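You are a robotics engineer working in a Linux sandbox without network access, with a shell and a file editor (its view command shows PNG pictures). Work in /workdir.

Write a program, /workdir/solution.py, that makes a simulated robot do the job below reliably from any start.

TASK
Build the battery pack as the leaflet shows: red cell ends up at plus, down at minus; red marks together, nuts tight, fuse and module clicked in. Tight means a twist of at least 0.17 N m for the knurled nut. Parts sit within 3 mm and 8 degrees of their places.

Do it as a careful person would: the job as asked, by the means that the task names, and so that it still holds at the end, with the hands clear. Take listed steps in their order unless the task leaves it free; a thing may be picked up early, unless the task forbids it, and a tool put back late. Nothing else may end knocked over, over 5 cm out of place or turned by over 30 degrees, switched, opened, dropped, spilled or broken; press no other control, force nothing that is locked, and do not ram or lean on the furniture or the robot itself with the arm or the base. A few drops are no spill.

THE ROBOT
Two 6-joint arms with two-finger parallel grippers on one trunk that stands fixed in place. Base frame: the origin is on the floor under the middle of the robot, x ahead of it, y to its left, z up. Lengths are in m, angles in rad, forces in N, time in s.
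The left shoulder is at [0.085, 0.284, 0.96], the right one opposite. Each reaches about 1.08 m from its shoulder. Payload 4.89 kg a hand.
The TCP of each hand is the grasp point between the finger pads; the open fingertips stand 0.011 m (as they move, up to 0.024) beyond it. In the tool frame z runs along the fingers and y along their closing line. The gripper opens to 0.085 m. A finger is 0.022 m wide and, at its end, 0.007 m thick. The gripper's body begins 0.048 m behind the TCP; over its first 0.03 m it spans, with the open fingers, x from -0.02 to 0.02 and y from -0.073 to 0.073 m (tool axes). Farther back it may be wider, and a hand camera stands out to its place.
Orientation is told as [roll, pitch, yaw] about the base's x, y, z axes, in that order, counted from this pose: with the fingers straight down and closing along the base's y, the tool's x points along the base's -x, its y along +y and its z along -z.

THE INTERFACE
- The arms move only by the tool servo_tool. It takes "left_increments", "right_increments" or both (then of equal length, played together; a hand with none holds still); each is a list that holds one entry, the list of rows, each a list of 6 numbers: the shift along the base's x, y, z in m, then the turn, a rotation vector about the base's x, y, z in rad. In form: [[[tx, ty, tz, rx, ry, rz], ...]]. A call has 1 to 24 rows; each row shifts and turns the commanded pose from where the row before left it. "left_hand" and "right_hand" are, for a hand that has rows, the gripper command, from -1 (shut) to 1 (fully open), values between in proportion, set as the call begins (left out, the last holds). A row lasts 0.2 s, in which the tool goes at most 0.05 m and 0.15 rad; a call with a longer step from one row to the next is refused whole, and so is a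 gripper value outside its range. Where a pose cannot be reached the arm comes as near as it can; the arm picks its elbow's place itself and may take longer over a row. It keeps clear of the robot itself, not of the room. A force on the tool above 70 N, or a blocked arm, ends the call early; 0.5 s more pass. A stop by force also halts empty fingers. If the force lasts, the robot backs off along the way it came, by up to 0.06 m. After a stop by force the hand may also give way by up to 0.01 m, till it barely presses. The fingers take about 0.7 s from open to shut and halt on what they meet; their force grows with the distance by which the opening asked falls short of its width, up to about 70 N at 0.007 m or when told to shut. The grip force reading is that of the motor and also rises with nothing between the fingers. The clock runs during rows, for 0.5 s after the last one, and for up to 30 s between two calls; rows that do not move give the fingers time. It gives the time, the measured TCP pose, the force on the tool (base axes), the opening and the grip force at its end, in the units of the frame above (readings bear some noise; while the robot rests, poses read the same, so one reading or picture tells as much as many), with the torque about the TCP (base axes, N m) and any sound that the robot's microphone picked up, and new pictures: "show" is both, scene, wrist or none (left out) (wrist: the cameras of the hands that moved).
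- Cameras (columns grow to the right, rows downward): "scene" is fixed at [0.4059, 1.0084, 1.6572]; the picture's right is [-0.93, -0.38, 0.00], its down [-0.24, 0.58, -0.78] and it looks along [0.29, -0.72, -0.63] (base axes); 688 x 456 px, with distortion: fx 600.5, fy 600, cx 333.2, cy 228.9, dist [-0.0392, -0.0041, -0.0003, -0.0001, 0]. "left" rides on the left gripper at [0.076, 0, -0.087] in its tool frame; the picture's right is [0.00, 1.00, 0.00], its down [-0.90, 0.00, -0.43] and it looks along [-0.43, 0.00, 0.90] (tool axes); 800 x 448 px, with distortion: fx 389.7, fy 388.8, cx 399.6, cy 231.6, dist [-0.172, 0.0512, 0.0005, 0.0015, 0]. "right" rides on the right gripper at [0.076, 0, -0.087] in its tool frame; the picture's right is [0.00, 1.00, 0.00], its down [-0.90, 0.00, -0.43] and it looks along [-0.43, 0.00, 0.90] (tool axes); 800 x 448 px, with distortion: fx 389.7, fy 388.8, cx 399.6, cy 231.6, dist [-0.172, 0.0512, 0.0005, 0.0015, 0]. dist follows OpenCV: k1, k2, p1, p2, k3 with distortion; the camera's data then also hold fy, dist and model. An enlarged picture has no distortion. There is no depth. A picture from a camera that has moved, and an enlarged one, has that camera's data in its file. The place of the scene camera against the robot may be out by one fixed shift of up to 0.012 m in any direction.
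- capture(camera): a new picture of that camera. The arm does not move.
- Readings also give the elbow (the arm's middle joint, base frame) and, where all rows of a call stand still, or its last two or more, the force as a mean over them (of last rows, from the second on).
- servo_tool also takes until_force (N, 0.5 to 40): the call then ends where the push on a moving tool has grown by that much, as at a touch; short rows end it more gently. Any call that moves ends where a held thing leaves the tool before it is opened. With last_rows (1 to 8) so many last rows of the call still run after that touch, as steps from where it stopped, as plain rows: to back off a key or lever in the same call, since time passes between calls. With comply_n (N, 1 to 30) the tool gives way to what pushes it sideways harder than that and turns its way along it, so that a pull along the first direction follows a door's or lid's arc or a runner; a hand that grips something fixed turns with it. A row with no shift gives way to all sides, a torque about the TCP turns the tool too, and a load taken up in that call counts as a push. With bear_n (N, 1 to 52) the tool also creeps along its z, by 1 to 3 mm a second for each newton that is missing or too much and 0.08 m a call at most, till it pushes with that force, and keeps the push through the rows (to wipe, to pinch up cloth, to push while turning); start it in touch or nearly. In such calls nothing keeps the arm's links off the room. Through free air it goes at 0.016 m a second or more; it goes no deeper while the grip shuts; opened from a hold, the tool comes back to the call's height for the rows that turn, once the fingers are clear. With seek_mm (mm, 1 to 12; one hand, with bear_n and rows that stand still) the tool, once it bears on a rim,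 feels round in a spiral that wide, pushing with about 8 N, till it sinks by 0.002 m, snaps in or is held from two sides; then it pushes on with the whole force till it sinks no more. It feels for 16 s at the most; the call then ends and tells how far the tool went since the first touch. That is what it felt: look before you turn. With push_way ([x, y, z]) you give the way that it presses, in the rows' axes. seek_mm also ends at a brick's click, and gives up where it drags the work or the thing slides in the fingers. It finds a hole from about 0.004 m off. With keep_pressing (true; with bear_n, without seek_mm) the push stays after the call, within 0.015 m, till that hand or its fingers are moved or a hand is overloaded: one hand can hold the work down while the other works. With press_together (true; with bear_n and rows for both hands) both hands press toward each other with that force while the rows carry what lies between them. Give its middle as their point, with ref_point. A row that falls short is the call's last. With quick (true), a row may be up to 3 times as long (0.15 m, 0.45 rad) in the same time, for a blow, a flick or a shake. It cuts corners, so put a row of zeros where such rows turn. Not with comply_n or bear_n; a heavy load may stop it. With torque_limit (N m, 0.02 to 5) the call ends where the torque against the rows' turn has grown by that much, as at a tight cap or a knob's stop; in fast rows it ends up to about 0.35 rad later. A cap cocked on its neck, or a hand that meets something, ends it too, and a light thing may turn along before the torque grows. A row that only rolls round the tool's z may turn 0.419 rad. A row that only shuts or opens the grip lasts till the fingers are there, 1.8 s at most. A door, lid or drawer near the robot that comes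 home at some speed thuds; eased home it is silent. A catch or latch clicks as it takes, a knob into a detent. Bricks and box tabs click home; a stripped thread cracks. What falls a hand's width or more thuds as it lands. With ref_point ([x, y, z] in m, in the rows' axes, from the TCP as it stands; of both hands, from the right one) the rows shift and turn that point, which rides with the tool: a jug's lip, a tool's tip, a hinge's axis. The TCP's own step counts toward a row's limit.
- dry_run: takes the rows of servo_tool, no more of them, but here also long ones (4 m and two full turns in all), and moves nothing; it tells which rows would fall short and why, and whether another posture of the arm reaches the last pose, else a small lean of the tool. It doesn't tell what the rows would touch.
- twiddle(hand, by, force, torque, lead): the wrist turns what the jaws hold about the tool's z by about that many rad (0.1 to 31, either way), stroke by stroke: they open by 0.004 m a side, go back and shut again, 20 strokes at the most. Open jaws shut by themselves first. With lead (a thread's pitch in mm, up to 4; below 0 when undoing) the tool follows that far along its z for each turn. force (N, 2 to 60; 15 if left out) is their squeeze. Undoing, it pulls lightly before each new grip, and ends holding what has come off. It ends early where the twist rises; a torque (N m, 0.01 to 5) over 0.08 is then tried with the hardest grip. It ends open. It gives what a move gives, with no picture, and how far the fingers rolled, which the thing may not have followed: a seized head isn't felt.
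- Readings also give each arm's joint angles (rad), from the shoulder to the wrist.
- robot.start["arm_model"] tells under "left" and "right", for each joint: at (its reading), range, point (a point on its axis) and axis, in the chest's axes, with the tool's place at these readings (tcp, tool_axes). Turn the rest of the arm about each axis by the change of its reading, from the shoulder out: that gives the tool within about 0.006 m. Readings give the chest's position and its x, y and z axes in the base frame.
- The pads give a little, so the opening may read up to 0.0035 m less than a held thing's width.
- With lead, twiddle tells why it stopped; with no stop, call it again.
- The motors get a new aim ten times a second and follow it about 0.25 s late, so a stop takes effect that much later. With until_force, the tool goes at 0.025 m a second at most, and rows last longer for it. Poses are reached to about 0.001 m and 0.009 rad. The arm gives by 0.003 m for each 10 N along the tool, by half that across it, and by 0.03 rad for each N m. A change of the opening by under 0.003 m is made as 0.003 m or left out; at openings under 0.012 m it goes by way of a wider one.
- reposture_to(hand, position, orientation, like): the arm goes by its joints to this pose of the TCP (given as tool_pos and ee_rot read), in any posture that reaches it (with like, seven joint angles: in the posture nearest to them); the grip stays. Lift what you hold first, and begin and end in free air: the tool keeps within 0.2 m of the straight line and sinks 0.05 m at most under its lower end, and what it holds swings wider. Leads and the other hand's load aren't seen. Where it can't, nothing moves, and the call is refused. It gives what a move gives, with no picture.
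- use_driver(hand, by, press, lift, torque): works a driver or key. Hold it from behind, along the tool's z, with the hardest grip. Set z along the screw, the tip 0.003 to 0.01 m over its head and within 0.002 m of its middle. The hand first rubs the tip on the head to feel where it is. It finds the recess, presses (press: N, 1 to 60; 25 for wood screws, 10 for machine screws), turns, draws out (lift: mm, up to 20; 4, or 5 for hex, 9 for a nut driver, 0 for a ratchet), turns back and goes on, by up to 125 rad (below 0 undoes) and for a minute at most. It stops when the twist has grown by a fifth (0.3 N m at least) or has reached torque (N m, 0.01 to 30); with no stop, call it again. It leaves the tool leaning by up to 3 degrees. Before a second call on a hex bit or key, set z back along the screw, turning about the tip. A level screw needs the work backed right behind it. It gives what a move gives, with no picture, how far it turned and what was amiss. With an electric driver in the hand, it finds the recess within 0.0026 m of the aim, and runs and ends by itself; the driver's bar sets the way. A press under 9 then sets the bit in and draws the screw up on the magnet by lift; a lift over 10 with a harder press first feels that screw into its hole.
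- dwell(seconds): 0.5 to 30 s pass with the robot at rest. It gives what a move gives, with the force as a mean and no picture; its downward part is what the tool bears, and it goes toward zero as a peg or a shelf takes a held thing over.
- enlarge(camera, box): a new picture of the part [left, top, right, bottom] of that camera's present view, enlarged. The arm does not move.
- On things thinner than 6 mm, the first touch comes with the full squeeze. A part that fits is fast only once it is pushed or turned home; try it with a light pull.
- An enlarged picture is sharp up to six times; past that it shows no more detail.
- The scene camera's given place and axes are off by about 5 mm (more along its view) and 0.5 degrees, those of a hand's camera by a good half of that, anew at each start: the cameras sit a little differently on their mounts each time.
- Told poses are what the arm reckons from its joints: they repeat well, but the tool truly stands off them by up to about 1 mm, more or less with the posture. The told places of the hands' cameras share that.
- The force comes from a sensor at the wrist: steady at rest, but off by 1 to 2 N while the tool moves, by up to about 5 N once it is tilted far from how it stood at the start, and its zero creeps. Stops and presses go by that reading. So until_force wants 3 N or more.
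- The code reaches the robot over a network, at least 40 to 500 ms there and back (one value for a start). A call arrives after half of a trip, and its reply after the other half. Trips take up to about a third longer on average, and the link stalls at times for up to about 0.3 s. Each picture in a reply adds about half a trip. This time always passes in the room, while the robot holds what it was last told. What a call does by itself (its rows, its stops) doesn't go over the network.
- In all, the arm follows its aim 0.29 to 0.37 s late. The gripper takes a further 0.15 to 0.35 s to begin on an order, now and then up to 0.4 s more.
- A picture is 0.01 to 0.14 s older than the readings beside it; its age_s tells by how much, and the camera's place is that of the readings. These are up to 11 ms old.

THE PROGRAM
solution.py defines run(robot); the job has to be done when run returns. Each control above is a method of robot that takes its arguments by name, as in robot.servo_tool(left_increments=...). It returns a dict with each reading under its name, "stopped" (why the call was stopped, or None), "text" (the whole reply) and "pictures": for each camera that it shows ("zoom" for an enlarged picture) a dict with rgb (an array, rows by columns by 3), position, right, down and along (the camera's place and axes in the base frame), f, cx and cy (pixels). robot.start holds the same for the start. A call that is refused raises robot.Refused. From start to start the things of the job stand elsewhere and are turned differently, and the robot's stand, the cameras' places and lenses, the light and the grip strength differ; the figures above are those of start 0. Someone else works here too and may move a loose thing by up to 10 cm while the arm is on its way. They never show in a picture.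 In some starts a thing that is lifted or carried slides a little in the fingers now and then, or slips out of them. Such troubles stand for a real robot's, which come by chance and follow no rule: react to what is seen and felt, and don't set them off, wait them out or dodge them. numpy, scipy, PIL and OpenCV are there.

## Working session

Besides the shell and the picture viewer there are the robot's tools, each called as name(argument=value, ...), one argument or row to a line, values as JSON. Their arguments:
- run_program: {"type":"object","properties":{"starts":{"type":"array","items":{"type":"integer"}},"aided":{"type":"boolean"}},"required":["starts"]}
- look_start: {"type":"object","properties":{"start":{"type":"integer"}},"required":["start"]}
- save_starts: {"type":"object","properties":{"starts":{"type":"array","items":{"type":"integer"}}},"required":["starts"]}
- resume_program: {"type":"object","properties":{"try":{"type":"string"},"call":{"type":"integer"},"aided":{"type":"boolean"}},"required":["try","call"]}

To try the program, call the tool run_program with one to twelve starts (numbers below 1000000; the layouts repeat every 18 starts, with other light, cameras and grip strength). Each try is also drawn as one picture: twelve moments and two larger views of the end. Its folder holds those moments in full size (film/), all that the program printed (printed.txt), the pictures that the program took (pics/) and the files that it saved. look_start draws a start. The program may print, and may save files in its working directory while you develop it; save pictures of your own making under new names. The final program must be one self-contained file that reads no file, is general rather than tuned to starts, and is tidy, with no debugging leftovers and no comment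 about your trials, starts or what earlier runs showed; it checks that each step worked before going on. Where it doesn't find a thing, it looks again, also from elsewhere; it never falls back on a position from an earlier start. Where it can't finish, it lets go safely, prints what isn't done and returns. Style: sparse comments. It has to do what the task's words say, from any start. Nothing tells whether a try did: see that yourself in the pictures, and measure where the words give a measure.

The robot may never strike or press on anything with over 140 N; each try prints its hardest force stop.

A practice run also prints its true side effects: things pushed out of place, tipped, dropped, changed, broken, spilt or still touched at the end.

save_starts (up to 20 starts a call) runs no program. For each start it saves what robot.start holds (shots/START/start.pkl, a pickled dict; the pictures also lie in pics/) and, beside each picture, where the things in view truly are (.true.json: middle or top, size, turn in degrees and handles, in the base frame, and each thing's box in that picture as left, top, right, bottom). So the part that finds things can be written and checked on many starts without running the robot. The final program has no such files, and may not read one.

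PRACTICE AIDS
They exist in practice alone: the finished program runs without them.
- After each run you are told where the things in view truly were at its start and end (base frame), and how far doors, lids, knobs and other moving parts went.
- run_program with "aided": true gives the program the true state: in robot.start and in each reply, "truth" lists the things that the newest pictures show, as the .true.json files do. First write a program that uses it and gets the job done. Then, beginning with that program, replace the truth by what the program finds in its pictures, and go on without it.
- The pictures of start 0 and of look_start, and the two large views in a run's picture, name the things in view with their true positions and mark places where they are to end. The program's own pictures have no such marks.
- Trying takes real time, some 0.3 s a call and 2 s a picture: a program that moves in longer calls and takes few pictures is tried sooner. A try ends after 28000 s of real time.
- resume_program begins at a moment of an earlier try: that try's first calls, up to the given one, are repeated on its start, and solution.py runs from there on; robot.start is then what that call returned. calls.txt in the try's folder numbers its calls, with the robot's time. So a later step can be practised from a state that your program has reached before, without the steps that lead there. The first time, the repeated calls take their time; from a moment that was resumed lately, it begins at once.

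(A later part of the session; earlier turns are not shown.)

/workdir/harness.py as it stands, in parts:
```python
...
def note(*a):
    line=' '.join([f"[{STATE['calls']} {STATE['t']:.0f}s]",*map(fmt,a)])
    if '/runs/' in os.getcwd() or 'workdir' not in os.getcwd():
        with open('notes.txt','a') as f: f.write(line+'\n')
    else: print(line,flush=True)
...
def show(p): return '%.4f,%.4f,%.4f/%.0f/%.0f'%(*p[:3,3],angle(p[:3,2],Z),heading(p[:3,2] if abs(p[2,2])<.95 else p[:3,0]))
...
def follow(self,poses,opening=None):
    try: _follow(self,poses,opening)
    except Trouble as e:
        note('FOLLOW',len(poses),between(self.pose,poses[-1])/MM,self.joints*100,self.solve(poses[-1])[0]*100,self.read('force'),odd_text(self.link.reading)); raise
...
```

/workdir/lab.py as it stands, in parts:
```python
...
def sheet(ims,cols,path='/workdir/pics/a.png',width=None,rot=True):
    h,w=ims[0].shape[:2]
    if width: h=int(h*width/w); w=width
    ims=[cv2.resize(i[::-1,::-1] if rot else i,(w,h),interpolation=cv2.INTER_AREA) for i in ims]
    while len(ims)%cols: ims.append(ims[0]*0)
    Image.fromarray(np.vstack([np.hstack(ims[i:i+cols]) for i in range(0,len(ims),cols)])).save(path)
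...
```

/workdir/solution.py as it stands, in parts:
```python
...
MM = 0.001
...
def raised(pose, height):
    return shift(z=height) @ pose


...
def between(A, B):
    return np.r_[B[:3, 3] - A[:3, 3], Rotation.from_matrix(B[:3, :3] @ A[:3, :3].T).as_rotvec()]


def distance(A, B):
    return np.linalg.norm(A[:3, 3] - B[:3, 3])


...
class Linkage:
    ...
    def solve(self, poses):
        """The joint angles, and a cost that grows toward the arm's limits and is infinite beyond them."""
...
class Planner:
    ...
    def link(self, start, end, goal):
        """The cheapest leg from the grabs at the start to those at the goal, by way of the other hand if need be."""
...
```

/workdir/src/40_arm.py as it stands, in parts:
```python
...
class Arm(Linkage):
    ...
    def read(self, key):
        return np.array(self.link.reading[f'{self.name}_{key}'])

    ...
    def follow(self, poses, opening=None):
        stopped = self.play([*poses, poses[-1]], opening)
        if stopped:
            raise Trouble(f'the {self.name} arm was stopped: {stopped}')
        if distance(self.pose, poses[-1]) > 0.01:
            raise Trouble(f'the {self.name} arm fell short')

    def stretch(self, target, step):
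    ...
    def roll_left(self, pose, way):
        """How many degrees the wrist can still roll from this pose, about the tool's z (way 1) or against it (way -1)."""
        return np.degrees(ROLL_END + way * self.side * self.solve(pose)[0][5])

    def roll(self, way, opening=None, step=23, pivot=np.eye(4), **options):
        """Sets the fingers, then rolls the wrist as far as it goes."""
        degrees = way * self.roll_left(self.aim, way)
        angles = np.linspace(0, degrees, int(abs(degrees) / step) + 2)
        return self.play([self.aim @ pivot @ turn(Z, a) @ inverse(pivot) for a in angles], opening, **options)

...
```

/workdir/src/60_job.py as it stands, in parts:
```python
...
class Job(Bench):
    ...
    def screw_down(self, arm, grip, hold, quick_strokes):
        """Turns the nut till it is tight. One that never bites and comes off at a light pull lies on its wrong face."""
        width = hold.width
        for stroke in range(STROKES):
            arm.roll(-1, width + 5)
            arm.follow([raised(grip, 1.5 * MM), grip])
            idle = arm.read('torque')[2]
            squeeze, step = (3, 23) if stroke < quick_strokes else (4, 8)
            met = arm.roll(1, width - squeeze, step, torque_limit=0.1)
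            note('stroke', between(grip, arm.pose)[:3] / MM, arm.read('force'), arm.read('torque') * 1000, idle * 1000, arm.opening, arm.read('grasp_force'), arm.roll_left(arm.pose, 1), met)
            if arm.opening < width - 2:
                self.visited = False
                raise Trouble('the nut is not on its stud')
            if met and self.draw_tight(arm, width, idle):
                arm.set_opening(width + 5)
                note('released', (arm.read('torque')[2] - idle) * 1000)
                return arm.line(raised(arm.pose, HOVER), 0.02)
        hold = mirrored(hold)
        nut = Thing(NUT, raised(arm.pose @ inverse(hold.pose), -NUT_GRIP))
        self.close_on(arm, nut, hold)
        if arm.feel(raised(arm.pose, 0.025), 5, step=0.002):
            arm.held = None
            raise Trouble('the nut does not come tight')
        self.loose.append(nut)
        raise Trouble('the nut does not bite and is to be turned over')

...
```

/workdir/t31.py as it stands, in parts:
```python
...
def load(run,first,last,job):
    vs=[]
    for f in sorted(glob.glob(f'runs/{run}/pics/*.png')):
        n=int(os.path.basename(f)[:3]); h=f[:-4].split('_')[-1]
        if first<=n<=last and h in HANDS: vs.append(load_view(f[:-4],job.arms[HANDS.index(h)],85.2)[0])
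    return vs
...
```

run_program(
  starts=[99,102,106,114,111],
)

```text
start 99: the program ran to its end; ended at 1580 s after 727 calls; force stops 0; side effects: none; picture: runs/039_start99/film.png
truly, at the start (base frame, m): battery cell middle [0.65, 0.29, 0.785], turned -115.0 degrees; battery cell middle [0.65, 0.235, 0.785], turned -90.0 degrees; battery cell middle [0.65, 0.18, 0.785], turned -65.0 degrees; battery cell middle [0.618, 0.028, 0.785], turned 158.0 degrees; battery cell middle [0.71, 0.29, 0.785], turned -90.0 degrees; battery cell middle [0.71, 0.235, 0.785], turned -65.0 degrees; battery cell middle [0.71, 0.18, 0.785], turned -115.0 degrees; battery cell middle [0.702, 0.085, 0.785], turned -45.0 degrees; nylon sleeve middle [0.807, 0.277, 0.763], turned 59.0 degrees; side guard middle [0.861, -0.195, 0.788], turned -90.0 degrees; nylon sleeve middle [0.697, 0.337, 0.763], turned -147.0 degrees; side guard middle [0.861, -0.325, 0.788], turned -90.0 degrees; cell spacer middle [0.785, -0.26, 0.768], turned -90.0 degrees; contact plate middle [0.668, -0.26, 0.768], turned -90.0 degrees; knurled nut middle [0.607, 0.237, 0.756], turned 159.0 degrees; knurled nut middle [0.779, 0.346, 0.756], turned -70.0 degrees
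truly, at the end (base frame, m): battery cell middle [0.801, -0.069, 0.789], turned 67.0 degrees; battery cell middle [0.757, 0.01, 0.789], turned -175.0 degrees; battery cell middle [0.757, -0.068, 0.789], turned -87.0 degrees; nylon sleeve middle [0.779, -0.097, 0.791], turned 58.0 degrees; side guard middle [0.74, -0.029, 0.789], turned -90.0 degrees; nylon sleeve middle [0.779, 0.038, 0.791], turned -148.0 degrees; cell spacer middle [0.779, -0.03, 0.814], turned -90.0 degrees; contact plate middle [0.779, -0.029, 0.834], turned -90.0 degrees; knurled nut middle [0.78, 0.038, 0.835], turned 63.0 degrees; knurled nut middle [0.779, -0.098, 0.835], turned -175.0 degrees; blade fuse middle [0.779, -0.008, 0.848], turned 91.0 degrees; balance module middle [0.779, -0.048, 0.854], turned 90.0 degrees
While putting in the cell at x 22, y 13: the left arm was stopped: stopped in row 3 (left hand): the held thing left the tool; the commanded pose is now the measured one.
While putting in the fuse: the left arm fell short.
While putting in the fuse: the left arm fell short.
While putting in the module: the module does not sit in its place.
The battery pack is built.

start 102: the program ran to its end; ended at 1528 s after 705 calls; force stops 0; side effects: none; picture: runs/039_start102/film.png
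truly, at the start (base frame, m): battery cell middle [0.609, 0.301, 0.785], turned 136.0 degrees; battery cell middle [0.65, 0.235, 0.785], turned -90.0 degrees; battery cell middle [0.608, 0.215, 0.785], turned 135.0 degrees; battery cell middle [0.612, 0.095, 0.785], turned -133.0 degrees; battery cell middle [0.675, 0.3, 0.785], turned -68.0 degrees; battery cell middle [0.71, 0.235, 0.785], turned -65.0 degrees; battery cell middle [0.748, 0.18, 0.785], turned 103.0 degrees; battery cell middle [0.749, 0.131, 0.785], turned 71.0 degrees; nylon sleeve middle [0.627, 0.003, 0.763], turned 155.0 degrees; side guard middle [0.861, -0.195, 0.788], turned -90.0 degrees; nylon sleeve middle [0.835, 0.261, 0.763], turned 30.0 degrees; side guard middle [0.861, -0.325, 0.788], turned -90.0 degrees; cell spacer middle [0.785, -0.26, 0.768], turned -90.0 degrees; contact plate middle [0.668, -0.26, 0.768], turned -90.0 degrees; knurled nut middle [0.834, 0.3, 0.756], turned 118.0 degrees; knurled nut middle [0.733, 0.378, 0.746], turned -106.0 degrees
truly, at the end (base frame, m): battery cell middle [0.751, -0.058, 0.789], turned 12.0 degrees; battery cell middle [0.795, -0.058, 0.789], turned 1.0 degrees; side guard middle [0.733, -0.019, 0.789], turned -90.0 degrees; nylon sleeve middle [0.773, -0.087, 0.791], turned 27.0 degrees; cell spacer middle [0.773, -0.019, 0.814], turned -90.0 degrees; contact plate middle [0.773, -0.019, 0.834], turned -90.0 degrees; knurled nut middle [0.774, 0.049, 0.835], turned 26.0 degrees; knurled nut middle [0.773, -0.087, 0.838], turned -57.0 degrees; blade fuse middle [0.728, 0.279, 0.755], turned -145.0 degrees; balance module middle [0.615, -0.139, 0.756], turned -112.0 degrees
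While putting in the nut at y 68: the nut does not bite and is to be turned over.
While putting in the nut at y -68: the nut does not sit in its place.
While putting in the nut at y -68: the fingers met something on the way to the nut.
While putting in the nut at y -68: the fingers met something on the way to the nut.
While putting in the nut at y -68: the fingers met something on the way to the nut.
While putting in the nut at y -68: the fingers met something on the way to the nut.
While putting in the nut at y -68: the fingers met something on the way to the nut.
While putting in the nut at y -68: the fingers met something on the way to the nut.
While putting in the nut at y -68: the fingers met something on the way to the nut.
While putting in the nut at y -68: the fingers met something on the way to the nut.
While putting in the nut at y -68: the fingers met something on the way to the nut.
Gave up putting in the nut at y -68.
Not done: nut at y -68; fuse; module.

start 106: the program ran to its end; ended at 1348 s after 613 calls; force stops 0; side effects: none; picture: runs/039_start106/film.png
truly, at the start (base frame, m): battery cell middle [0.759, 0.495, 0.75], turned 1.0 degrees; battery cell middle [0.764, 0.365, 0.785], turned -144.0 degrees; battery cell middle [0.709, 0.344, 0.785], turned 93.0 degrees; battery cell middle [0.75, 0.225, 0.785], turned -115.0 degrees; battery cell middle [0.81, 0.421, 0.785], turned -145.0 degrees; battery cell middle [0.84, 0.371, 0.785], turned -56.0 degrees; battery cell middle [0.81, 0.28, 0.785], turned -115.0 degrees; battery cell middle [0.833, 0.207, 0.785], turned -85.0 degrees; nylon sleeve middle [0.711, 0.139, 0.763], turned -60.0 degrees; side guard middle [0.961, -0.095, 0.788], turned -90.0 degrees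; nylon sleeve middle [0.749, 0.075, 0.763], turned 41.0 degrees; side guard middle [0.961, -0.225, 0.788], turned -90.0 degrees; cell spacer middle [0.885, -0.16, 0.768], turned -90.0 degrees; contact plate middle [0.768, -0.16, 0.768], turned -90.0 degrees; knurled nut middle [0.714, 0.098, 0.756], turned 111.0 degrees; knurled nut middle [0.895, 0.459, 0.751], turned 47.0 degrees
truly, at the end (base frame, m): battery cell middle [0.858, 0.031, 0.789], turned 57.0 degrees; battery cell middle [0.858, 0.057, 0.789], turned 155.0 degrees; battery cell middle [0.857, 0.083, 0.789], turned -154.0 degrees; battery cell middle [0.858, 0.109, 0.789], turned -159.0 degrees; nylon sleeve middle [0.88, 0.138, 0.791], turned -46.0 degrees; side guard middle [0.84, 0.071, 0.789], turned -90.0 degrees; nylon sleeve middle [0.879, 0.002, 0.791], turned 56.0 degrees; cell spacer middle [0.879, 0.07, 0.814], turned -90.0 degrees; contact plate middle [0.879, 0.07, 0.834], turned -90.0 degrees; knurled nut middle [0.88, 0.138, 0.835], turned 41.0 degrees; knurled nut middle [0.879, 0.002, 0.835], turned -129.0 degrees; blade fuse middle [0.879, 0.091, 0.848], turned 91.0 degrees; balance module middle [0.879, 0.051, 0.854], turned 90.0 degrees
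While putting in the module: the right arm fell short.
The battery pack is built.

start 114: the program ran to its end; ended at 1452 s after 662 calls; force stops 0; side effects: none; picture: runs/039_start114/film.png
truly, at the start (base frame, m): battery cell middle [0.659, 0.485, 0.75], turned 0.0 degrees; battery cell middle [0.659, 0.332, 0.785], turned 163.0 degrees; battery cell middle [0.671, 0.28, 0.785], turned -176.0 degrees; battery cell middle [0.7, 0.225, 0.785], turned -115.0 degrees; battery cell middle [0.744, 0.425, 0.785], turned -31.0 degrees; battery cell middle [0.766, 0.359, 0.785], turned 86.0 degrees; battery cell middle [0.76, 0.28, 0.785], turned -115.0 degrees; battery cell middle [0.782, 0.181, 0.785], turned -2.0 degrees; nylon sleeve middle [0.744, 0.163, 0.763], turned -58.0 degrees; side guard middle [0.911, -0.095, 0.788], turned -90.0 degrees; nylon sleeve middle [0.87, 0.227, 0.763], turned 92.0 degrees; side guard middle [0.911, -0.225, 0.788], turned -90.0 degrees; cell spacer middle [0.835, -0.16, 0.768], turned -90.0 degrees; contact plate middle [0.718, -0.16, 0.768], turned -90.0 degrees; knurled nut middle [0.811, 0.331, 0.759], turned 62.0 degrees; knurled nut middle [0.718, -0.043, 0.756], turned 105.0 degrees
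truly, at the end (base frame, m): battery cell middle [0.808, 0.03, 0.789], turned -14.0 degrees; battery cell middle [0.808, 0.056, 0.789], turned 168.0 degrees; battery cell middle [0.809, 0.082, 0.789], turned 19.0 degrees; battery cell middle [0.809, 0.108, 0.789], turned -64.0 degrees; nylon sleeve middle [0.83, 0.137, 0.791], turned 3.0 degrees; side guard middle [0.791, 0.069, 0.789], turned -90.0 degrees; nylon sleeve middle [0.83, 0.001, 0.791], turned 91.0 degrees; cell spacer middle [0.83, 0.069, 0.814], turned -90.0 degrees; contact plate middle [0.83, 0.069, 0.834], turned -90.0 degrees; knurled nut middle [0.83, 0.001, 0.835], turned -46.0 degrees; knurled nut middle [0.831, 0.137, 0.835], turned 51.0 degrees; blade fuse middle [0.831, 0.089, 0.848], turned 89.0 degrees; balance module middle [0.831, 0.049, 0.854], turned 91.0 degrees
While putting in the cell at x -22, y 39: the left arm was stopped: stopped in row 3 (left hand): the held thing left the tool; the commanded pose is now the measured one.
While putting in the spacer: the right arm was stopped: stopped in row 5 (right hand): the held thing left the tool; the commanded pose is now the measured one.
The battery pack is built.

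start 111: the program ran to its end; ended at 1676 s after 687 calls; force stops 0; side effects: none; picture: runs/039_start111/film.png
truly, at the start (base frame, m): battery cell middle [0.656, 0.376, 0.785], turned 0.0 degrees; battery cell middle [0.7, 0.335, 0.785], turned -90.0 degrees; battery cell middle [0.7, 0.28, 0.785], turned -65.0 degrees; battery cell middle [0.721, 0.242, 0.785], turned 178.0 degrees; battery cell middle [0.771, 0.426, 0.785], turned -10.0 degrees; battery cell middle [0.76, 0.335, 0.785], turned -65.0 degrees; battery cell middle [0.76, 0.28, 0.785], turned -115.0 degrees; battery cell middle [0.759, 0.197, 0.785], turned -74.0 degrees; nylon sleeve middle [0.866, 0.358, 0.763], turned 37.0 degrees; side guard middle [0.911, -0.095, 0.788], turned -90.0 degrees; nylon sleeve middle [0.656, 0.17, 0.763], turned -146.0 degrees; side guard middle [0.911, -0.225, 0.788], turned -90.0 degrees; cell spacer middle [0.835, -0.16, 0.768], turned -90.0 degrees; contact plate middle [0.715, -0.128, 0.768], turned 99.0 degrees; knurled nut middle [0.882, 0.47, 0.751], turned 177.0 degrees; knurled nut middle [0.706, 0.156, 0.756], turned -162.0 degrees
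truly, at the end (base frame, m): battery cell middle [0.852, 0.032, 0.789], turned 163.0 degrees; battery cell middle [0.808, 0.032, 0.789], turned -121.0 degrees; nylon sleeve middle [0.831, 0.003, 0.791], turned 40.0 degrees; side guard middle [0.791, 0.071, 0.789], turned -90.0 degrees; side guard middle [0.87, 0.071, 0.789], turned -90.0 degrees; cell spacer middle [0.83, 0.071, 0.814], turned -90.0 degrees; contact plate middle [0.83, 0.071, 0.834], turned -90.0 degrees; knurled nut middle [0.83, 0.003, 0.835], turned 23.0 degrees; knurled nut middle [0.83, 0.139, 0.835], turned 143.0 degrees; blade fuse middle [0.83, 0.093, 0.848], turned 89.0 degrees; balance module middle [0.83, 0.052, 0.854], turned 90.0 degrees
While putting in the nut at y 68: the fingers missed the nut.
The battery pack is built.
```

```bash
cd /workdir; ls runs/039_start102 runs/039_start102/film; tail -150 runs/039_start102/calls.txt | awk '{printf "%s:%s:%s ", $1,$2,substr($4,1,5)}'; ls runs/039_start102/pics | grep png | tail -50 | tr '\n' ' '
```

```text
runs/039_start102:
calls.txt
film
film.png
pics
printed.txt
solution.py

runs/039_start102/film:
00_0s.png
01_52s.png
02_105s.png
03_181s.png
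04_255s.png
05_352s.png
06_549s.png
07_754s.png
08_985s.png
09_1157s.png
10_1357s.png
11_1528s.png
556:1226.0:servo 557:1227.3:servo 558:1232.3:servo 559:1232.4:captu 560:1233.9:servo 561:1237.1:servo 562:1238.4:servo 563:1239.9:servo 564:1240.0:captu 565:1242.6:servo 566:1242.6:captu 567:1244.5:servo 568:1247.3:servo 569:1249.2:servo 570:1250.5:servo 571:1256.2:servo 572:1256.2:captu 573:1258.4:servo 574:1260.8:servo 575:1260.9:captu 576:1262.8:servo 577:1263.9:servo 578:1265.1:servo 579:1266.1:servo 580:1271.6:servo 581:1275.9:servo 582:1280.4:servo 583:1281.7:servo 584:1287.9:servo 585:1292.6:servo 586:1294.5:servo 587:1300.7:servo 588:1302.9:servo 589:1303.9:servo 590:1305.6:servo 591:1306.7:servo 592:1307.7:servo 593:1308.8:servo 594:1309.9:servo 595:1311.0:servo 596:1312.0:servo 597:1313.1:servo 598:1314.2:servo 599:1315.3:servo 600:1316.3:servo 601:1318.0:servo 602:1319.5:servo 603:1319.6:captu 604:1322.0:servo 605:1322.1:enlar 606:1326.5:servo 607:1326.5:enlar 608:1330.9:servo 609:1330.9:enlar 610:1336.7:servo 611:1336.8:enlar 612:1338.7:servo 613:1338.8:enlar 614:1343.7:servo 615:1343.8:captu 616:1346.7:servo 617:1347.9:servo 618:1349.4:servo 619:1351.4:servo 620:1351.5:enlar 621:1357.4:servo 622:1359.7:servo 623:1359.7:enlar 624:1364.0:servo 625:1364.1:enlar 626:1369.2:servo 627:1369.3:captu 628:1372.2:servo 629:1373.5:servo 630:1375.0:servo 631:1377.0:servo 632:1377.0:enlar 633:1382.8:servo 634:1385.1:servo 635:1385.2:enlar 636:1389.5:servo 637:1389.6:enlar 638:1394.7:servo 639:1394.8:captu 640:1397.6:servo 641:1398.9:servo 642:1400.5:servo 643:1402.5:servo 644:1402.6:enlar 645:1408.3:servo 646:1410.6:servo 647:1410.7:enlar 648:1415.0:servo 649:1415.1:enlar 650:1420.2:servo 651:1420.3:captu 652:1423.1:servo 653:1424.5:servo 654:1426.0:servo 655:1428.0:servo 656:1428.0:enlar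 657:1433.8:servo 658:1436.1:servo 659:1436.2:enlar 660:1440.5:servo 661:1440.6:enlar 662:1445.6:servo 663:1445.6:captu 664:1448.5:servo 665:1449.8:servo 666:1451.3:servo 667:1453.3:servo 668:1453.4:enlar 669:1455.4:servo 670:1455.4:captu 671:1458.2:servo 672:1459.6:servo 673:1461.1:servo 674:1463.2:servo 675:1463.2:enlar 676:1465.2:servo 677:1465.3:captu 678:1468.1:servo 679:1469.3:servo 680:1470.8:servo 681:1472.9:servo 682:1473.0:enlar 683:1478.7:servo 684:1481.0:servo 685:1481.1:enlar 686:1485.5:servo 687:1485.6:enlar 688:1490.6:servo 689:1490.7:captu 690:1493.6:servo 691:1494.9:servo 692:1496.4:servo 693:1498.4:servo 694:1498.5:enlar 695:1504.3:servo 696:1506.6:servo 697:1506.7:enlar 698:1510.9:servo 699:1511.0:enlar 700:1516.1:servo 701:1516.1:captu 702:1519.0:servo 703:1520.2:servo 704:1521.7:servo 705:1527.5:servo 533_right.png 535_right.png 537_left.png 543_left.png 548_left.png 587_left.png 590_right.png 597_right.png 602_right.png 606_right.png 612_right.png 617_right.png 619_right.png 625_right.png 628_right.png 657_right.png 659_zoom.png 661_zoom.png 663_zoom.png 665_zoom.png 667_zoom.png 669_right.png 674_zoom.png 678_zoom.png 680_zoom.png 682_right.png 687_zoom.png 690_zoom.png 692_zoom.png 694_right.png 699_zoom.png 702_zoom.png 704_zoom.png 706_right.png 711_zoom.png 715_zoom.png 717_zoom.png 719_right.png 724_zoom.png 726_right.png 731_zoom.png 733_right.png 738_zoom.png 741_zoom.png 743_zoom.png 745_right.png 750_zoom.png 753_zoom.png 756_zoom.png 758_right.png 
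```

View /workdir/runs/039_start102/film.png

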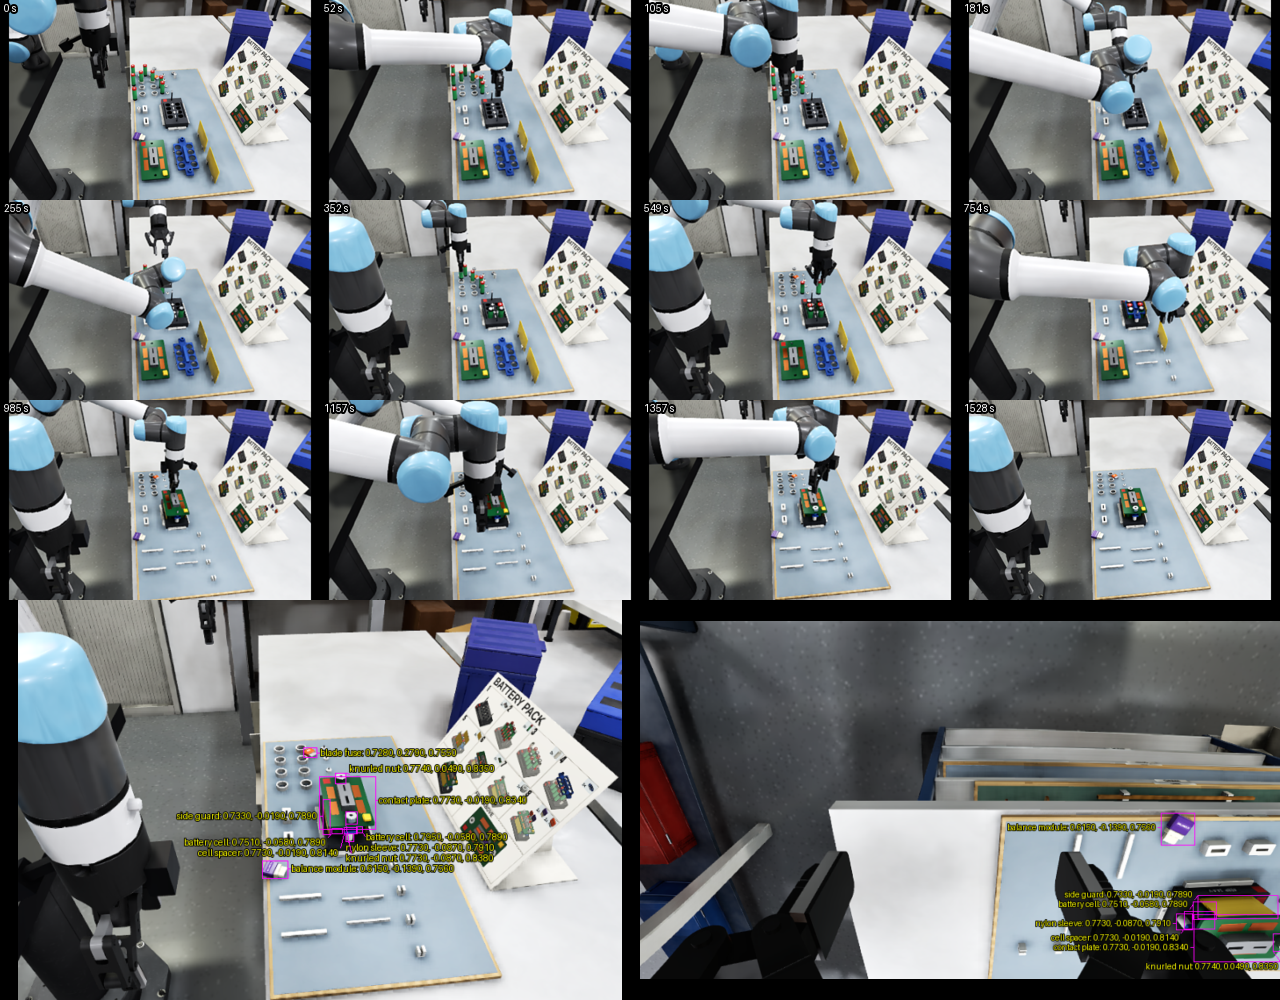

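```bash
cd /workdir && python3 - <<'E'
from lab import *
import json
R='runs/039_start102/pics/'
names=['587_left','617_right','625_right','628_right','657_right','659_zoom','661_zoom','669_right']
ims=[np.array(Image.open(R+n+'.png').convert('RGB')) for n in names]
sheet(ims,2,width=800)
for n in names:
    j=json.load(open(R+n+'.json')); print(n,np.round(j['position'],4),np.round(j['along'],3))
E
grep -n -h "survey\|calibrated" runs/*start48/notes.txt | cut -c1-900 | head -5
```

```text
587_left [0.7054 0.024  0.9968] [ 0.426  0.072 -0.902]
617_right [ 0.5277 -0.3048  0.8261] [ 0.906 -0.25  -0.343]
625_right [ 0.8583 -0.1023  0.9948] [-0.431  0.033 -0.902]
628_right [ 0.8569 -0.1055  0.9536] [-0.43   0.041 -0.902]
657_right [ 0.7729 -0.1815  0.9935] [ 0.034  0.418 -0.908]
659_zoom [ 0.7842 -0.1876  1.0425] [-0.005  0.43  -0.903]
661_zoom [ 0.7031 -0.0512  1.0423] [ 0.372 -0.215 -0.903]
669_right [ 0.8591 -0.1019  0.9947] [-0.43   0.034 -0.902]
1:[16 32s] calibrated left [ 0.2  1.1 -0.8 -5.9  3.1 -5.3] [ 3.4  1.4  0.9  0.  -0.   2.1] 0.76
2:[30 67s] calibrated right [-0.  -0.2  1.   1.   1.2  4.3] [-0.4  1.1 -1.3 -0.  -0.   3.4] 0.74
8:[52 105s] survey ((plate 0.6695,-0.2605,0.7590/0/0) (spacer 0.7863,-0.2604,0.7596/1/0) (guard 0.8620,-0.1956,0.7891/1/1) (guard 0.8628,-0.3246,0.7883/1/180) (cell 0.6105,0.3008,0.7852/0/-0) (cell 0.7505,0.1310,0.7854/0/-0) (cell 0.7496,0.1799,0.7857/1/-0) (cell 0.6761,0.2994,0.7858/0/-0) (cell 0.6133,0.0949,0.7858/0/0) (cell 0.6514,0.2348,0.7853/0/0) (cell 0.6093,0.2148,0.7854/0/0) (cell 0.7119,0.2346,0.7856/1/0) (fuse 0.7384,0.2648,0.7554/90/125) (module 0.6327,-0.1538,0.7570/90/158) (sleeve 0.6284,0.0029,0.7640/0/-0) (sleeve 0.8366,0.2609,0.7640/1/-0) (nut 0.7339,0.3776,0.7468/1/-0) (nut 0.8354,0.2996,0.7568/2/0))
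234:[471 1081s] survey ((fuse 0.7385,0.2647,0.7555/90/125) (module 0.6329,-0.1542,0.7565/90/158) (nut 0.6928,0.0689,0.7558/179/-0) (nut 0.8354,0.2999,0.7565/2/0))
```

View /workdir/pics/a.png

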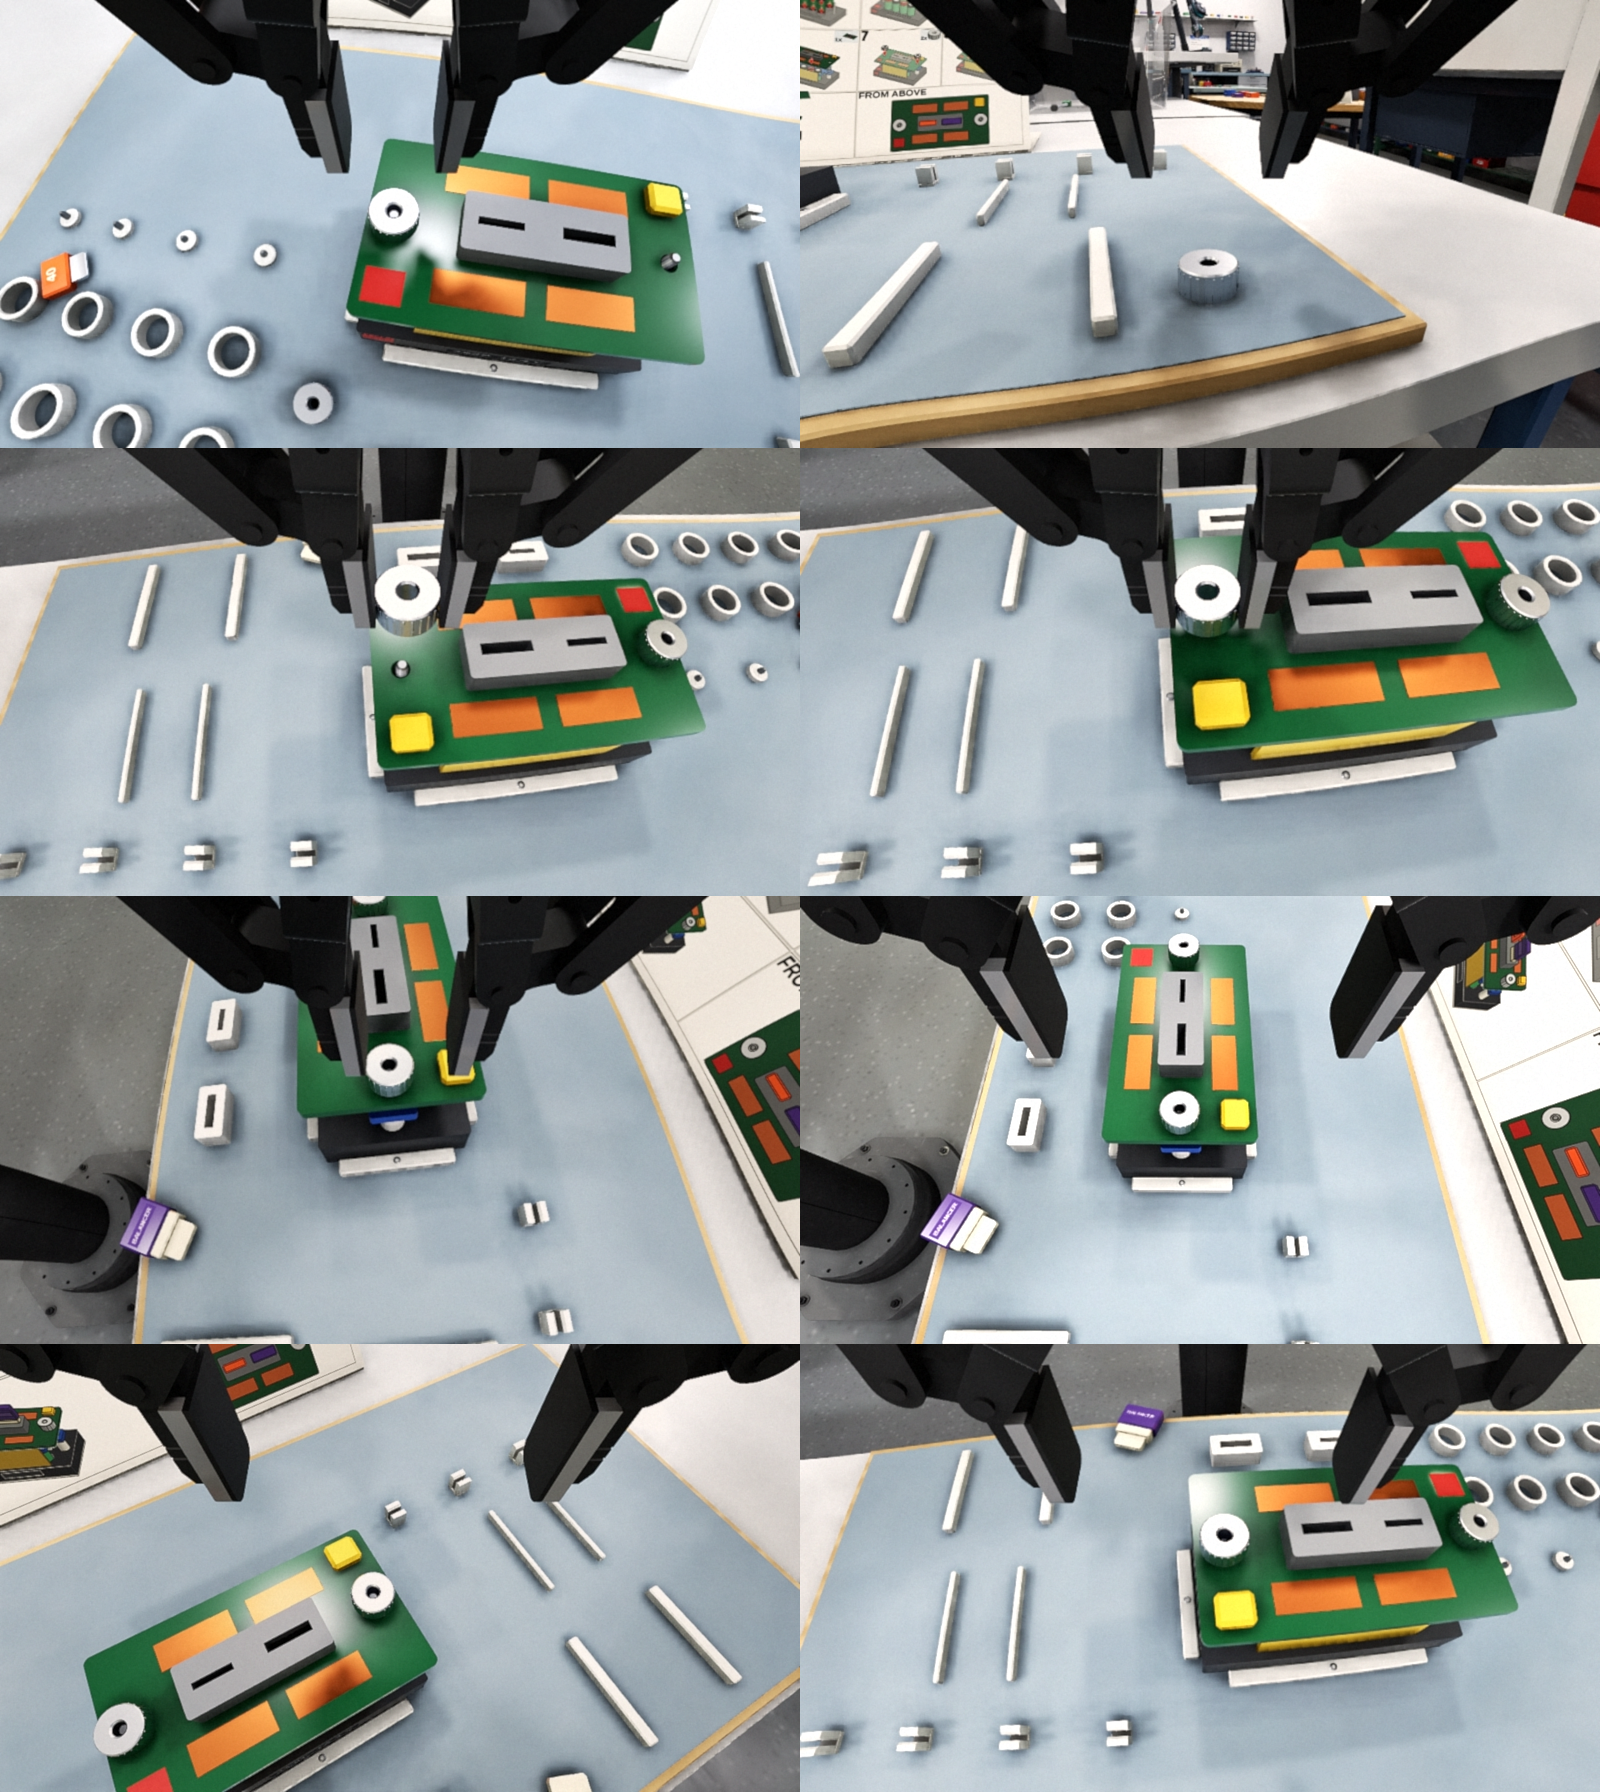

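```bash
cd /workdir && python3 - <<'E'
p='src/60_job.py'; s=open(p).read()
s=s.replace("""            arm.roll(-1, width + 5)
            arm.follow([raised(grip, 1.5 * MM), grip])
""","""            arm.roll(-1, width + 5)
            note('back', between(grip, arm.pose)[:3] / MM, arm.read('force'), arm.read('torque') * 1000, arm.opening, arm.roll_left(arm.pose, -1), arm.link.reading['stopped'])
            arm.follow([raised(grip, 1.5 * MM), grip])
            note('again', between(grip, arm.pose)[:3] / MM, arm.read('force'), arm.read('torque') * 1000)
""")
open(p,'w').write(s)
p='src/40_arm.py'; s=open(p).read()
s=s.replace("""        if distance(self.pose, poses[-1]) > 0.01:
""","""        if distance(self.pose, poses[-1]) > 0.01:
            note('short', show(poses[0]), show(poses[-1]), show(self.pose), len(poses), self.joints, self.solve(poses[-1]), self.link.reading['text'][:600])
""")
open(p,'w').write(s)
E
cat full.sh; cat harness.py; ./full.sh; cat solution.py
```

```text
#!/bin/bash
# solution.py = the real run() with notes and checkpoints
cat > /workdir/solution.py <<F
import sys; sys.path.insert(0,'/workdir')
import harness
def run(robot):
    harness.STATE['record']=True
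    harness.whole(robot)
F
cd /workdir && python3 -c "import harness"
"""dev only: loads src, gives note/show, checkpoints"""
import glob, pickle, copyreg, time, sys, os, traceback
import numpy as np
for f in sorted(glob.glob('/workdir/src/[0-9]*.py')): exec(compile(open(f).read(), f, 'exec'))
np.set_printoptions(precision=1,suppress=True,linewidth=250)
Piece.slack=.0005
STATE={'calls':0,'t':0,'pics':0}
def fmt(x):
    if isinstance(x,(float,np.floating)): return f'{x:.2f}'
    if isinstance(x,(list,tuple)): return '('+' '.join(map(fmt,x))+')'
    return str(x)
def note(*a):
    line=' '.join([f"[{STATE['calls']} {STATE['t']:.0f}s]",*map(fmt,a)])
    if '/runs/' in os.getcwd() or 'workdir' not in os.getcwd():
        with open('notes.txt','a') as f: f.write(line+'\n')
    else: print(line,flush=True)
def heading(v): return np.degrees(np.arctan2(v[1],v[0]))
def show(p): return '%.4f,%.4f,%.4f/%.0f/%.0f'%(*p[:3,3],angle(p[:3,2],Z),heading(p[:3,2] if abs(p[2,2])<.95 else p[:3,0]))
PARTS={p.name:p for p in KIT}
def part_named(n): return PARTS[n]
copyreg.pickle(Part,lambda p:(part_named,(p.name,)))
_call=Link.call
def call(self,control,**kw):
    r=_call(self,control,**kw); STATE['calls']+=1; STATE['t']=r.get('t',STATE['t'])
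    extra={k:v for k,v in r.items() if 'sound' in k or 'hear' in k}
    if extra and any(extra.values()): note('SOUND',extra)
    elif any(w in r.get('text','') for w in ('click','thud','crack','sound')): note('TEXT',odd_text(r))
    return r
Link.call=call
def checkpoint(job,label=''):
    robot,reading=job.link.robot,job.link.reading; job.link.robot=None; job.link.reading={k:v for k,v in reading.items() if k!='pictures'}
    pickle.dump((job,dict(STATE)),open(f"ck{STATE['calls']}.pkl",'wb')); job.link.robot,job.link.reading=robot,reading
    note('CHECKPOINT',label)
def restore(robot,path):
    job,st=pickle.load(open(path,'rb')); STATE.update(st); job.link.robot=robot
    for arm in job.arms: arm.mishaps=Counter()
    if robot:
        job.link.reading.update(robot.start)
        for arm in job.arms: arm.aim=arm.pose
    return job

def _view_state(v): return {k:x for k,x in v.__dict__.items() if k not in('smooth','maps')}
def _view_set(v,d): v.__dict__.update(d); v.smooth=cv2.GaussianBlur(v.rgb.astype(np.float32),(0,0),0.8); v.maps={}
View.__getstate__=_view_state; View.__setstate__=_view_set
_fit=fit
def fit(pieces,guess,views,spread,*a,**k):
    r=_fit(pieces,guess,views,spread,*a,**k)
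    caller=sys._getframe(1)
    if caller.f_code.co_name=='track': caller=sys._getframe(2)
    if caller.f_code.co_name=='edge_on': caller=sys._getframe(3)
    if caller.f_code.co_name=='<genexpr>' and sys._getframe(2).f_code.co_name=='face_on': caller=sys._getframe(3)
    if STATE.get('record') and '/src/3' not in caller.f_code.co_filename:
        os.makedirs('fits',exist_ok=True); name=next((p.name for p in [*KIT,HOLDER] if p.pieces is pieces),'other')
        n=len(glob.glob(f"fits/{STATE['calls']:04d}_*"))
        pickle.dump((name,pieces,guess,views,spread,a,k,r),open(f"fits/{STATE['calls']:04d}_{n}_{caller.f_code.co_name}_{name}.pkl",'wb'))
    return r
REAL={}
_call2=Link.call
def call2(self,control,**kw):
    t=time.time(); t0=STATE['t']; r=_call2(self,control,**kw); e=REAL.setdefault(control,[0,0,0]); e[0]+=1; e[1]+=time.time()-t; e[2]+=STATE['t']-t0; return r
Link.call=call2
def timing(): note('REAL',{k:[round(x) for x in v] for k,v in REAL.items()},'cpu',round(time.process_time()))

def odd_text(reply): return ' | '.join(l for l in reply['text'].splitlines() if l and not l.startswith(('left_','right_','chest','t:','stopped')))[:500]
_regard=Job.regard
def regard(self,arm,view,others=(),**k):
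    try: _regard(self,arm,view,others,**k)
    finally:
        if STATE.get('zoom') and arm.held.part not in (CELL,PLATE):
            pose=arm.pose@arm.grasp; v=arm.look_at(apply(pose,arm.held.part.cloud)); os.makedirs('fits',exist_ok=True)
            pickle.dump((arm.held.part.name,arm.held.part.pieces,pose,[v],(1.5,.5,1.5,1,2,1),(1.5*MM,arm.pose[:3,:3]),{},(pose,0)),open(f"fits/{STATE['calls']:04d}_z_{arm.held.part.name}.pkl",'wb'))
Job.regard=regard

def whole(robot):
    achieve,prepare=Job.achieve,Job.prepare
    def a(job,seat): achieve(job,seat); checkpoint(job,seat.label)
    def p(job): prepare(job); checkpoint(job,'prepared')
    Job.achieve,Job.prepare=a,p
    try: run(robot)
    finally: timing()
_persist=persist
def persist(label,attempts,step):
    def s(again):
        try: return step(again)
        except Trouble as e: note('TROUBLE',label,e); raise
    return _persist(label,attempts,s)

def inject(plan,seed):
    """drops parts on purpose on their way to the seat. plan: {seat index: (low, high) share of the way}"""
    rng=np.random.default_rng(seed); align=Job.align
    def a(job,grab,seat):
        k=len(job.built)
        if k in plan:
            low,high=plan.pop(k); arm=grab.arm; home=job.pack@seat.pose@grab.twin@inverse(arm.grasp); travel=Arm.travel
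            def t(self,poses):
                if self is not arm or poses is None: return travel(self,poses)
                Arm.travel=travel
                d=np.array([np.linalg.norm((p@arm.grasp-job.pack)[:2,3]) for p in poses]); want=rng.uniform(low,high)
                n=max(int(np.argmin(np.abs(d-want))),0); self.follow(poses[:n+1]); note('INJECTED drop',seat.label,show(inverse(job.pack)@self.pose@self.grasp))
                self.set_opening(self.hold.width+10); self.set_opening(max(self.hold.width-8,0)); raise Trouble('injected')
            Arm.travel=t
        return align(job,grab,seat)
    Job.align=a

_follow=Arm.follow
def follow(self,poses,opening=None):
    try: _follow(self,poses,opening)
    except Trouble as e:
        note('FOLLOW',len(poses),between(self.pose,poses[-1])/MM,self.joints*100,self.solve(poses[-1])[0]*100,self.read('force'),odd_text(self.link.reading)); raise
Arm.follow=follow

def lay(plan):
    """lays guards down on purpose. plan: {seat index: (x, y, yaw)} in the pack frame"""
    align=Job.align
    def a(job,grab,seat):
        k=len(job.built)
        if k in plan:
            x,y,yaw=plan.pop(k); arm=grab.arm; held=arm.pose@arm.grasp
            goal=shift(*job.pack[:3,3]+(x,y,.012))@turn(Z,yaw)@turn(Y,20)@shift(*-held[:3,3])@held; tool=goal@inverse(arm.grasp)
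            job.go(arm,raised(tool,.06)); arm.feel(tool); arm.set_opening(85); arm.line(raised(arm.pose,.06)); arm.held=None
            job.loose=[t for t in job.loose if distance(t.pose,held)>.1 or t.part is not GUARD]; note('INJECTED lay'); raise Trouble('injected')
        return align(job,grab,seat)
    Job.align=a
import sys; sys.path.insert(0,'/workdir')
import harness
def run(robot):
    harness.STATE['record']=True
    harness.whole(robot)
```

run_program(
  starts=[102,99,106],
)

```text
start 102: the program ran to its end; ended at 1534 s after 715 calls; force stops 0; side effects: none; picture: runs/040_start102/film.png
truly, at the start (base frame, m): battery cell middle [0.609, 0.301, 0.785], turned 136.0 degrees; battery cell middle [0.65, 0.235, 0.785], turned -90.0 degrees; battery cell middle [0.608, 0.215, 0.785], turned 135.0 degrees; battery cell middle [0.612, 0.095, 0.785], turned -133.0 degrees; battery cell middle [0.675, 0.3, 0.785], turned -68.0 degrees; battery cell middle [0.71, 0.235, 0.785], turned -65.0 degrees; battery cell middle [0.748, 0.18, 0.785], turned 103.0 degrees; battery cell middle [0.749, 0.131, 0.785], turned 71.0 degrees; nylon sleeve middle [0.627, 0.003, 0.763], turned 155.0 degrees; side guard middle [0.861, -0.195, 0.788], turned -90.0 degrees; nylon sleeve middle [0.835, 0.261, 0.763], turned 30.0 degrees; side guard middle [0.861, -0.325, 0.788], turned -90.0 degrees; cell spacer middle [0.785, -0.26, 0.768], turned -90.0 degrees; contact plate middle [0.668, -0.26, 0.768], turned -90.0 degrees; knurled nut middle [0.834, 0.3, 0.756], turned 118.0 degrees; knurled nut middle [0.733, 0.378, 0.746], turned -106.0 degrees
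truly, at the end (base frame, m): battery cell middle [0.758, -0.069, 0.789], turned 15.0 degrees; battery cell middle [0.802, -0.069, 0.789], turned 2.0 degrees; nylon sleeve middle [0.78, -0.098, 0.791], turned 31.0 degrees; side guard middle [0.74, -0.03, 0.789], turned 90.0 degrees; cell spacer middle [0.78, -0.03, 0.814], turned -91.0 degrees; contact plate middle [0.78, -0.03, 0.834], turned -90.0 degrees; knurled nut middle [0.781, 0.038, 0.835], turned 5.0 degrees; knurled nut middle [0.78, -0.098, 0.835], turned 142.0 degrees; blade fuse middle [0.78, -0.009, 0.848], turned 91.0 degrees; balance module middle [0.78, -0.049, 0.854], turned 90.0 degrees
While putting in the cell at x -22, y -13: the left arm was stopped: stopped in row 3 (left hand): the held thing left the tool; the commanded pose is now the measured one.
While putting in the nut at y 68: the nut does not bite and is to be turned over.
The battery pack is built.

start 99: the program ran to its end; ended at 1374 s after 656 calls; force stops 0; side effects: none; picture: runs/040_start99/film.png
truly, at the start (base frame, m): battery cell middle [0.65, 0.29, 0.785], turned -115.0 degrees; battery cell middle [0.65, 0.235, 0.785], turned -90.0 degrees; battery cell middle [0.65, 0.18, 0.785], turned -65.0 degrees; battery cell middle [0.618, 0.028, 0.785], turned 158.0 degrees; battery cell middle [0.71, 0.29, 0.785], turned -90.0 degrees; battery cell middle [0.71, 0.235, 0.785], turned -65.0 degrees; battery cell middle [0.71, 0.18, 0.785], turned -115.0 degrees; battery cell middle [0.702, 0.085, 0.785], turned -45.0 degrees; nylon sleeve middle [0.807, 0.277, 0.763], turned 59.0 degrees; side guard middle [0.861, -0.195, 0.788], turned -90.0 degrees; nylon sleeve middle [0.697, 0.337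, 0.763], turned -147.0 degrees; side guard middle [0.861, -0.325, 0.788], turned -90.0 degrees; cell spacer middle [0.785, -0.26, 0.768], turned -90.0 degrees; contact plate middle [0.668, -0.26, 0.768], turned -90.0 degrees; knurled nut middle [0.607, 0.237, 0.756], turned 159.0 degrees; knurled nut middle [0.779, 0.346, 0.756], turned -70.0 degrees
truly, at the end (base frame, m): battery cell middle [0.757, -0.043, 0.789], turned 169.0 degrees; battery cell middle [0.757, -0.017, 0.789], turned -166.0 degrees; battery cell middle [0.802, 0.008, 0.789], turned -140.0 degrees; battery cell middle [0.758, 0.009, 0.789], turned -175.0 degrees; battery cell middle [0.757, -0.069, 0.789], turned -90.0 degrees; nylon sleeve middle [0.779, -0.098, 0.791], turned 58.0 degrees; side guard middle [0.82, -0.03, 0.789], turned -90.0 degrees; nylon sleeve middle [0.78, 0.037, 0.791], turned -148.0 degrees; side guard middle [0.74, -0.03, 0.789], turned 90.0 degrees; cell spacer middle [0.78, -0.031, 0.814], turned 89.0 degrees; contact plate middle [0.779, -0.031, 0.834], turned -91.0 degrees; knurled nut middle [0.78, 0.038, 0.835], turned 65.0 degrees; knurled nut middle [0.779, -0.098, 0.835], turned -177.0 degrees; blade fuse middle [0.78, -0.009, 0.848], turned 90.0 degrees; balance module middle [0.78, -0.05, 0.854], turned 90.0 degrees
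While putting in the nut at y -68: the fingers missed the nut.
While putting in the fuse: the left arm fell short.
While putting in the fuse: the left arm fell short.
The battery pack is built.

start 106: the program ran to its end; ended at 1290 s after 598 calls; force stops 0; side effects: none; picture: runs/040_start106/film.png
truly, at the start (base frame, m): battery cell middle [0.759, 0.495, 0.75], turned 1.0 degrees; battery cell middle [0.764, 0.365, 0.785], turned -144.0 degrees; battery cell middle [0.709, 0.344, 0.785], turned 93.0 degrees; battery cell middle [0.75, 0.225, 0.785], turned -115.0 degrees; battery cell middle [0.81, 0.421, 0.785], turned -145.0 degrees; battery cell middle [0.84, 0.371, 0.785], turned -56.0 degrees; battery cell middle [0.81, 0.28, 0.785], turned -115.0 degrees; battery cell middle [0.833, 0.207, 0.785], turned -85.0 degrees; nylon sleeve middle [0.711, 0.139, 0.763], turned -60.0 degrees; side guard middle [0.961, -0.095, 0.788], turned -90.0 degrees; nylon sleeve middle [0.749, 0.075, 0.763], turned 41.0 degrees; side guard middle [0.961, -0.225, 0.788], turned -90.0 degrees; cell spacer middle [0.885, -0.16, 0.768], turned -90.0 degrees; contact plate middle [0.768, -0.16, 0.768], turned -90.0 degrees; knurled nut middle [0.714, 0.098, 0.756], turned 111.0 degrees; knurled nut middle [0.895, 0.459, 0.751], turned 47.0 degrees
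truly, at the end (base frame, m): battery cell middle [0.857, 0.031, 0.789], turned 55.0 degrees; battery cell middle [0.857, 0.057, 0.789], turned 150.0 degrees; battery cell middle [0.858, 0.083, 0.789], turned -154.0 degrees; battery cell middle [0.858, 0.109, 0.789], turned -160.0 degrees; nylon sleeve middle [0.88, 0.138, 0.791], turned -46.0 degrees; side guard middle [0.84, 0.07, 0.789], turned -90.0 degrees; nylon sleeve middle [0.88, 0.002, 0.791], turned 57.0 degrees; cell spacer middle [0.879, 0.07, 0.814], turned -90.0 degrees; contact plate middle [0.879, 0.07, 0.834], turned -90.0 degrees; knurled nut middle [0.88, 0.138, 0.835], turned 44.0 degrees; knurled nut middle [0.879, 0.002, 0.835], turned -144.0 degrees; blade fuse middle [0.879, 0.091, 0.848], turned 90.0 degrees; balance module middle [0.879, 0.051, 0.854], turned 91.0 degrees
While putting in the module: the right arm fell short.
The battery pack is built.
```

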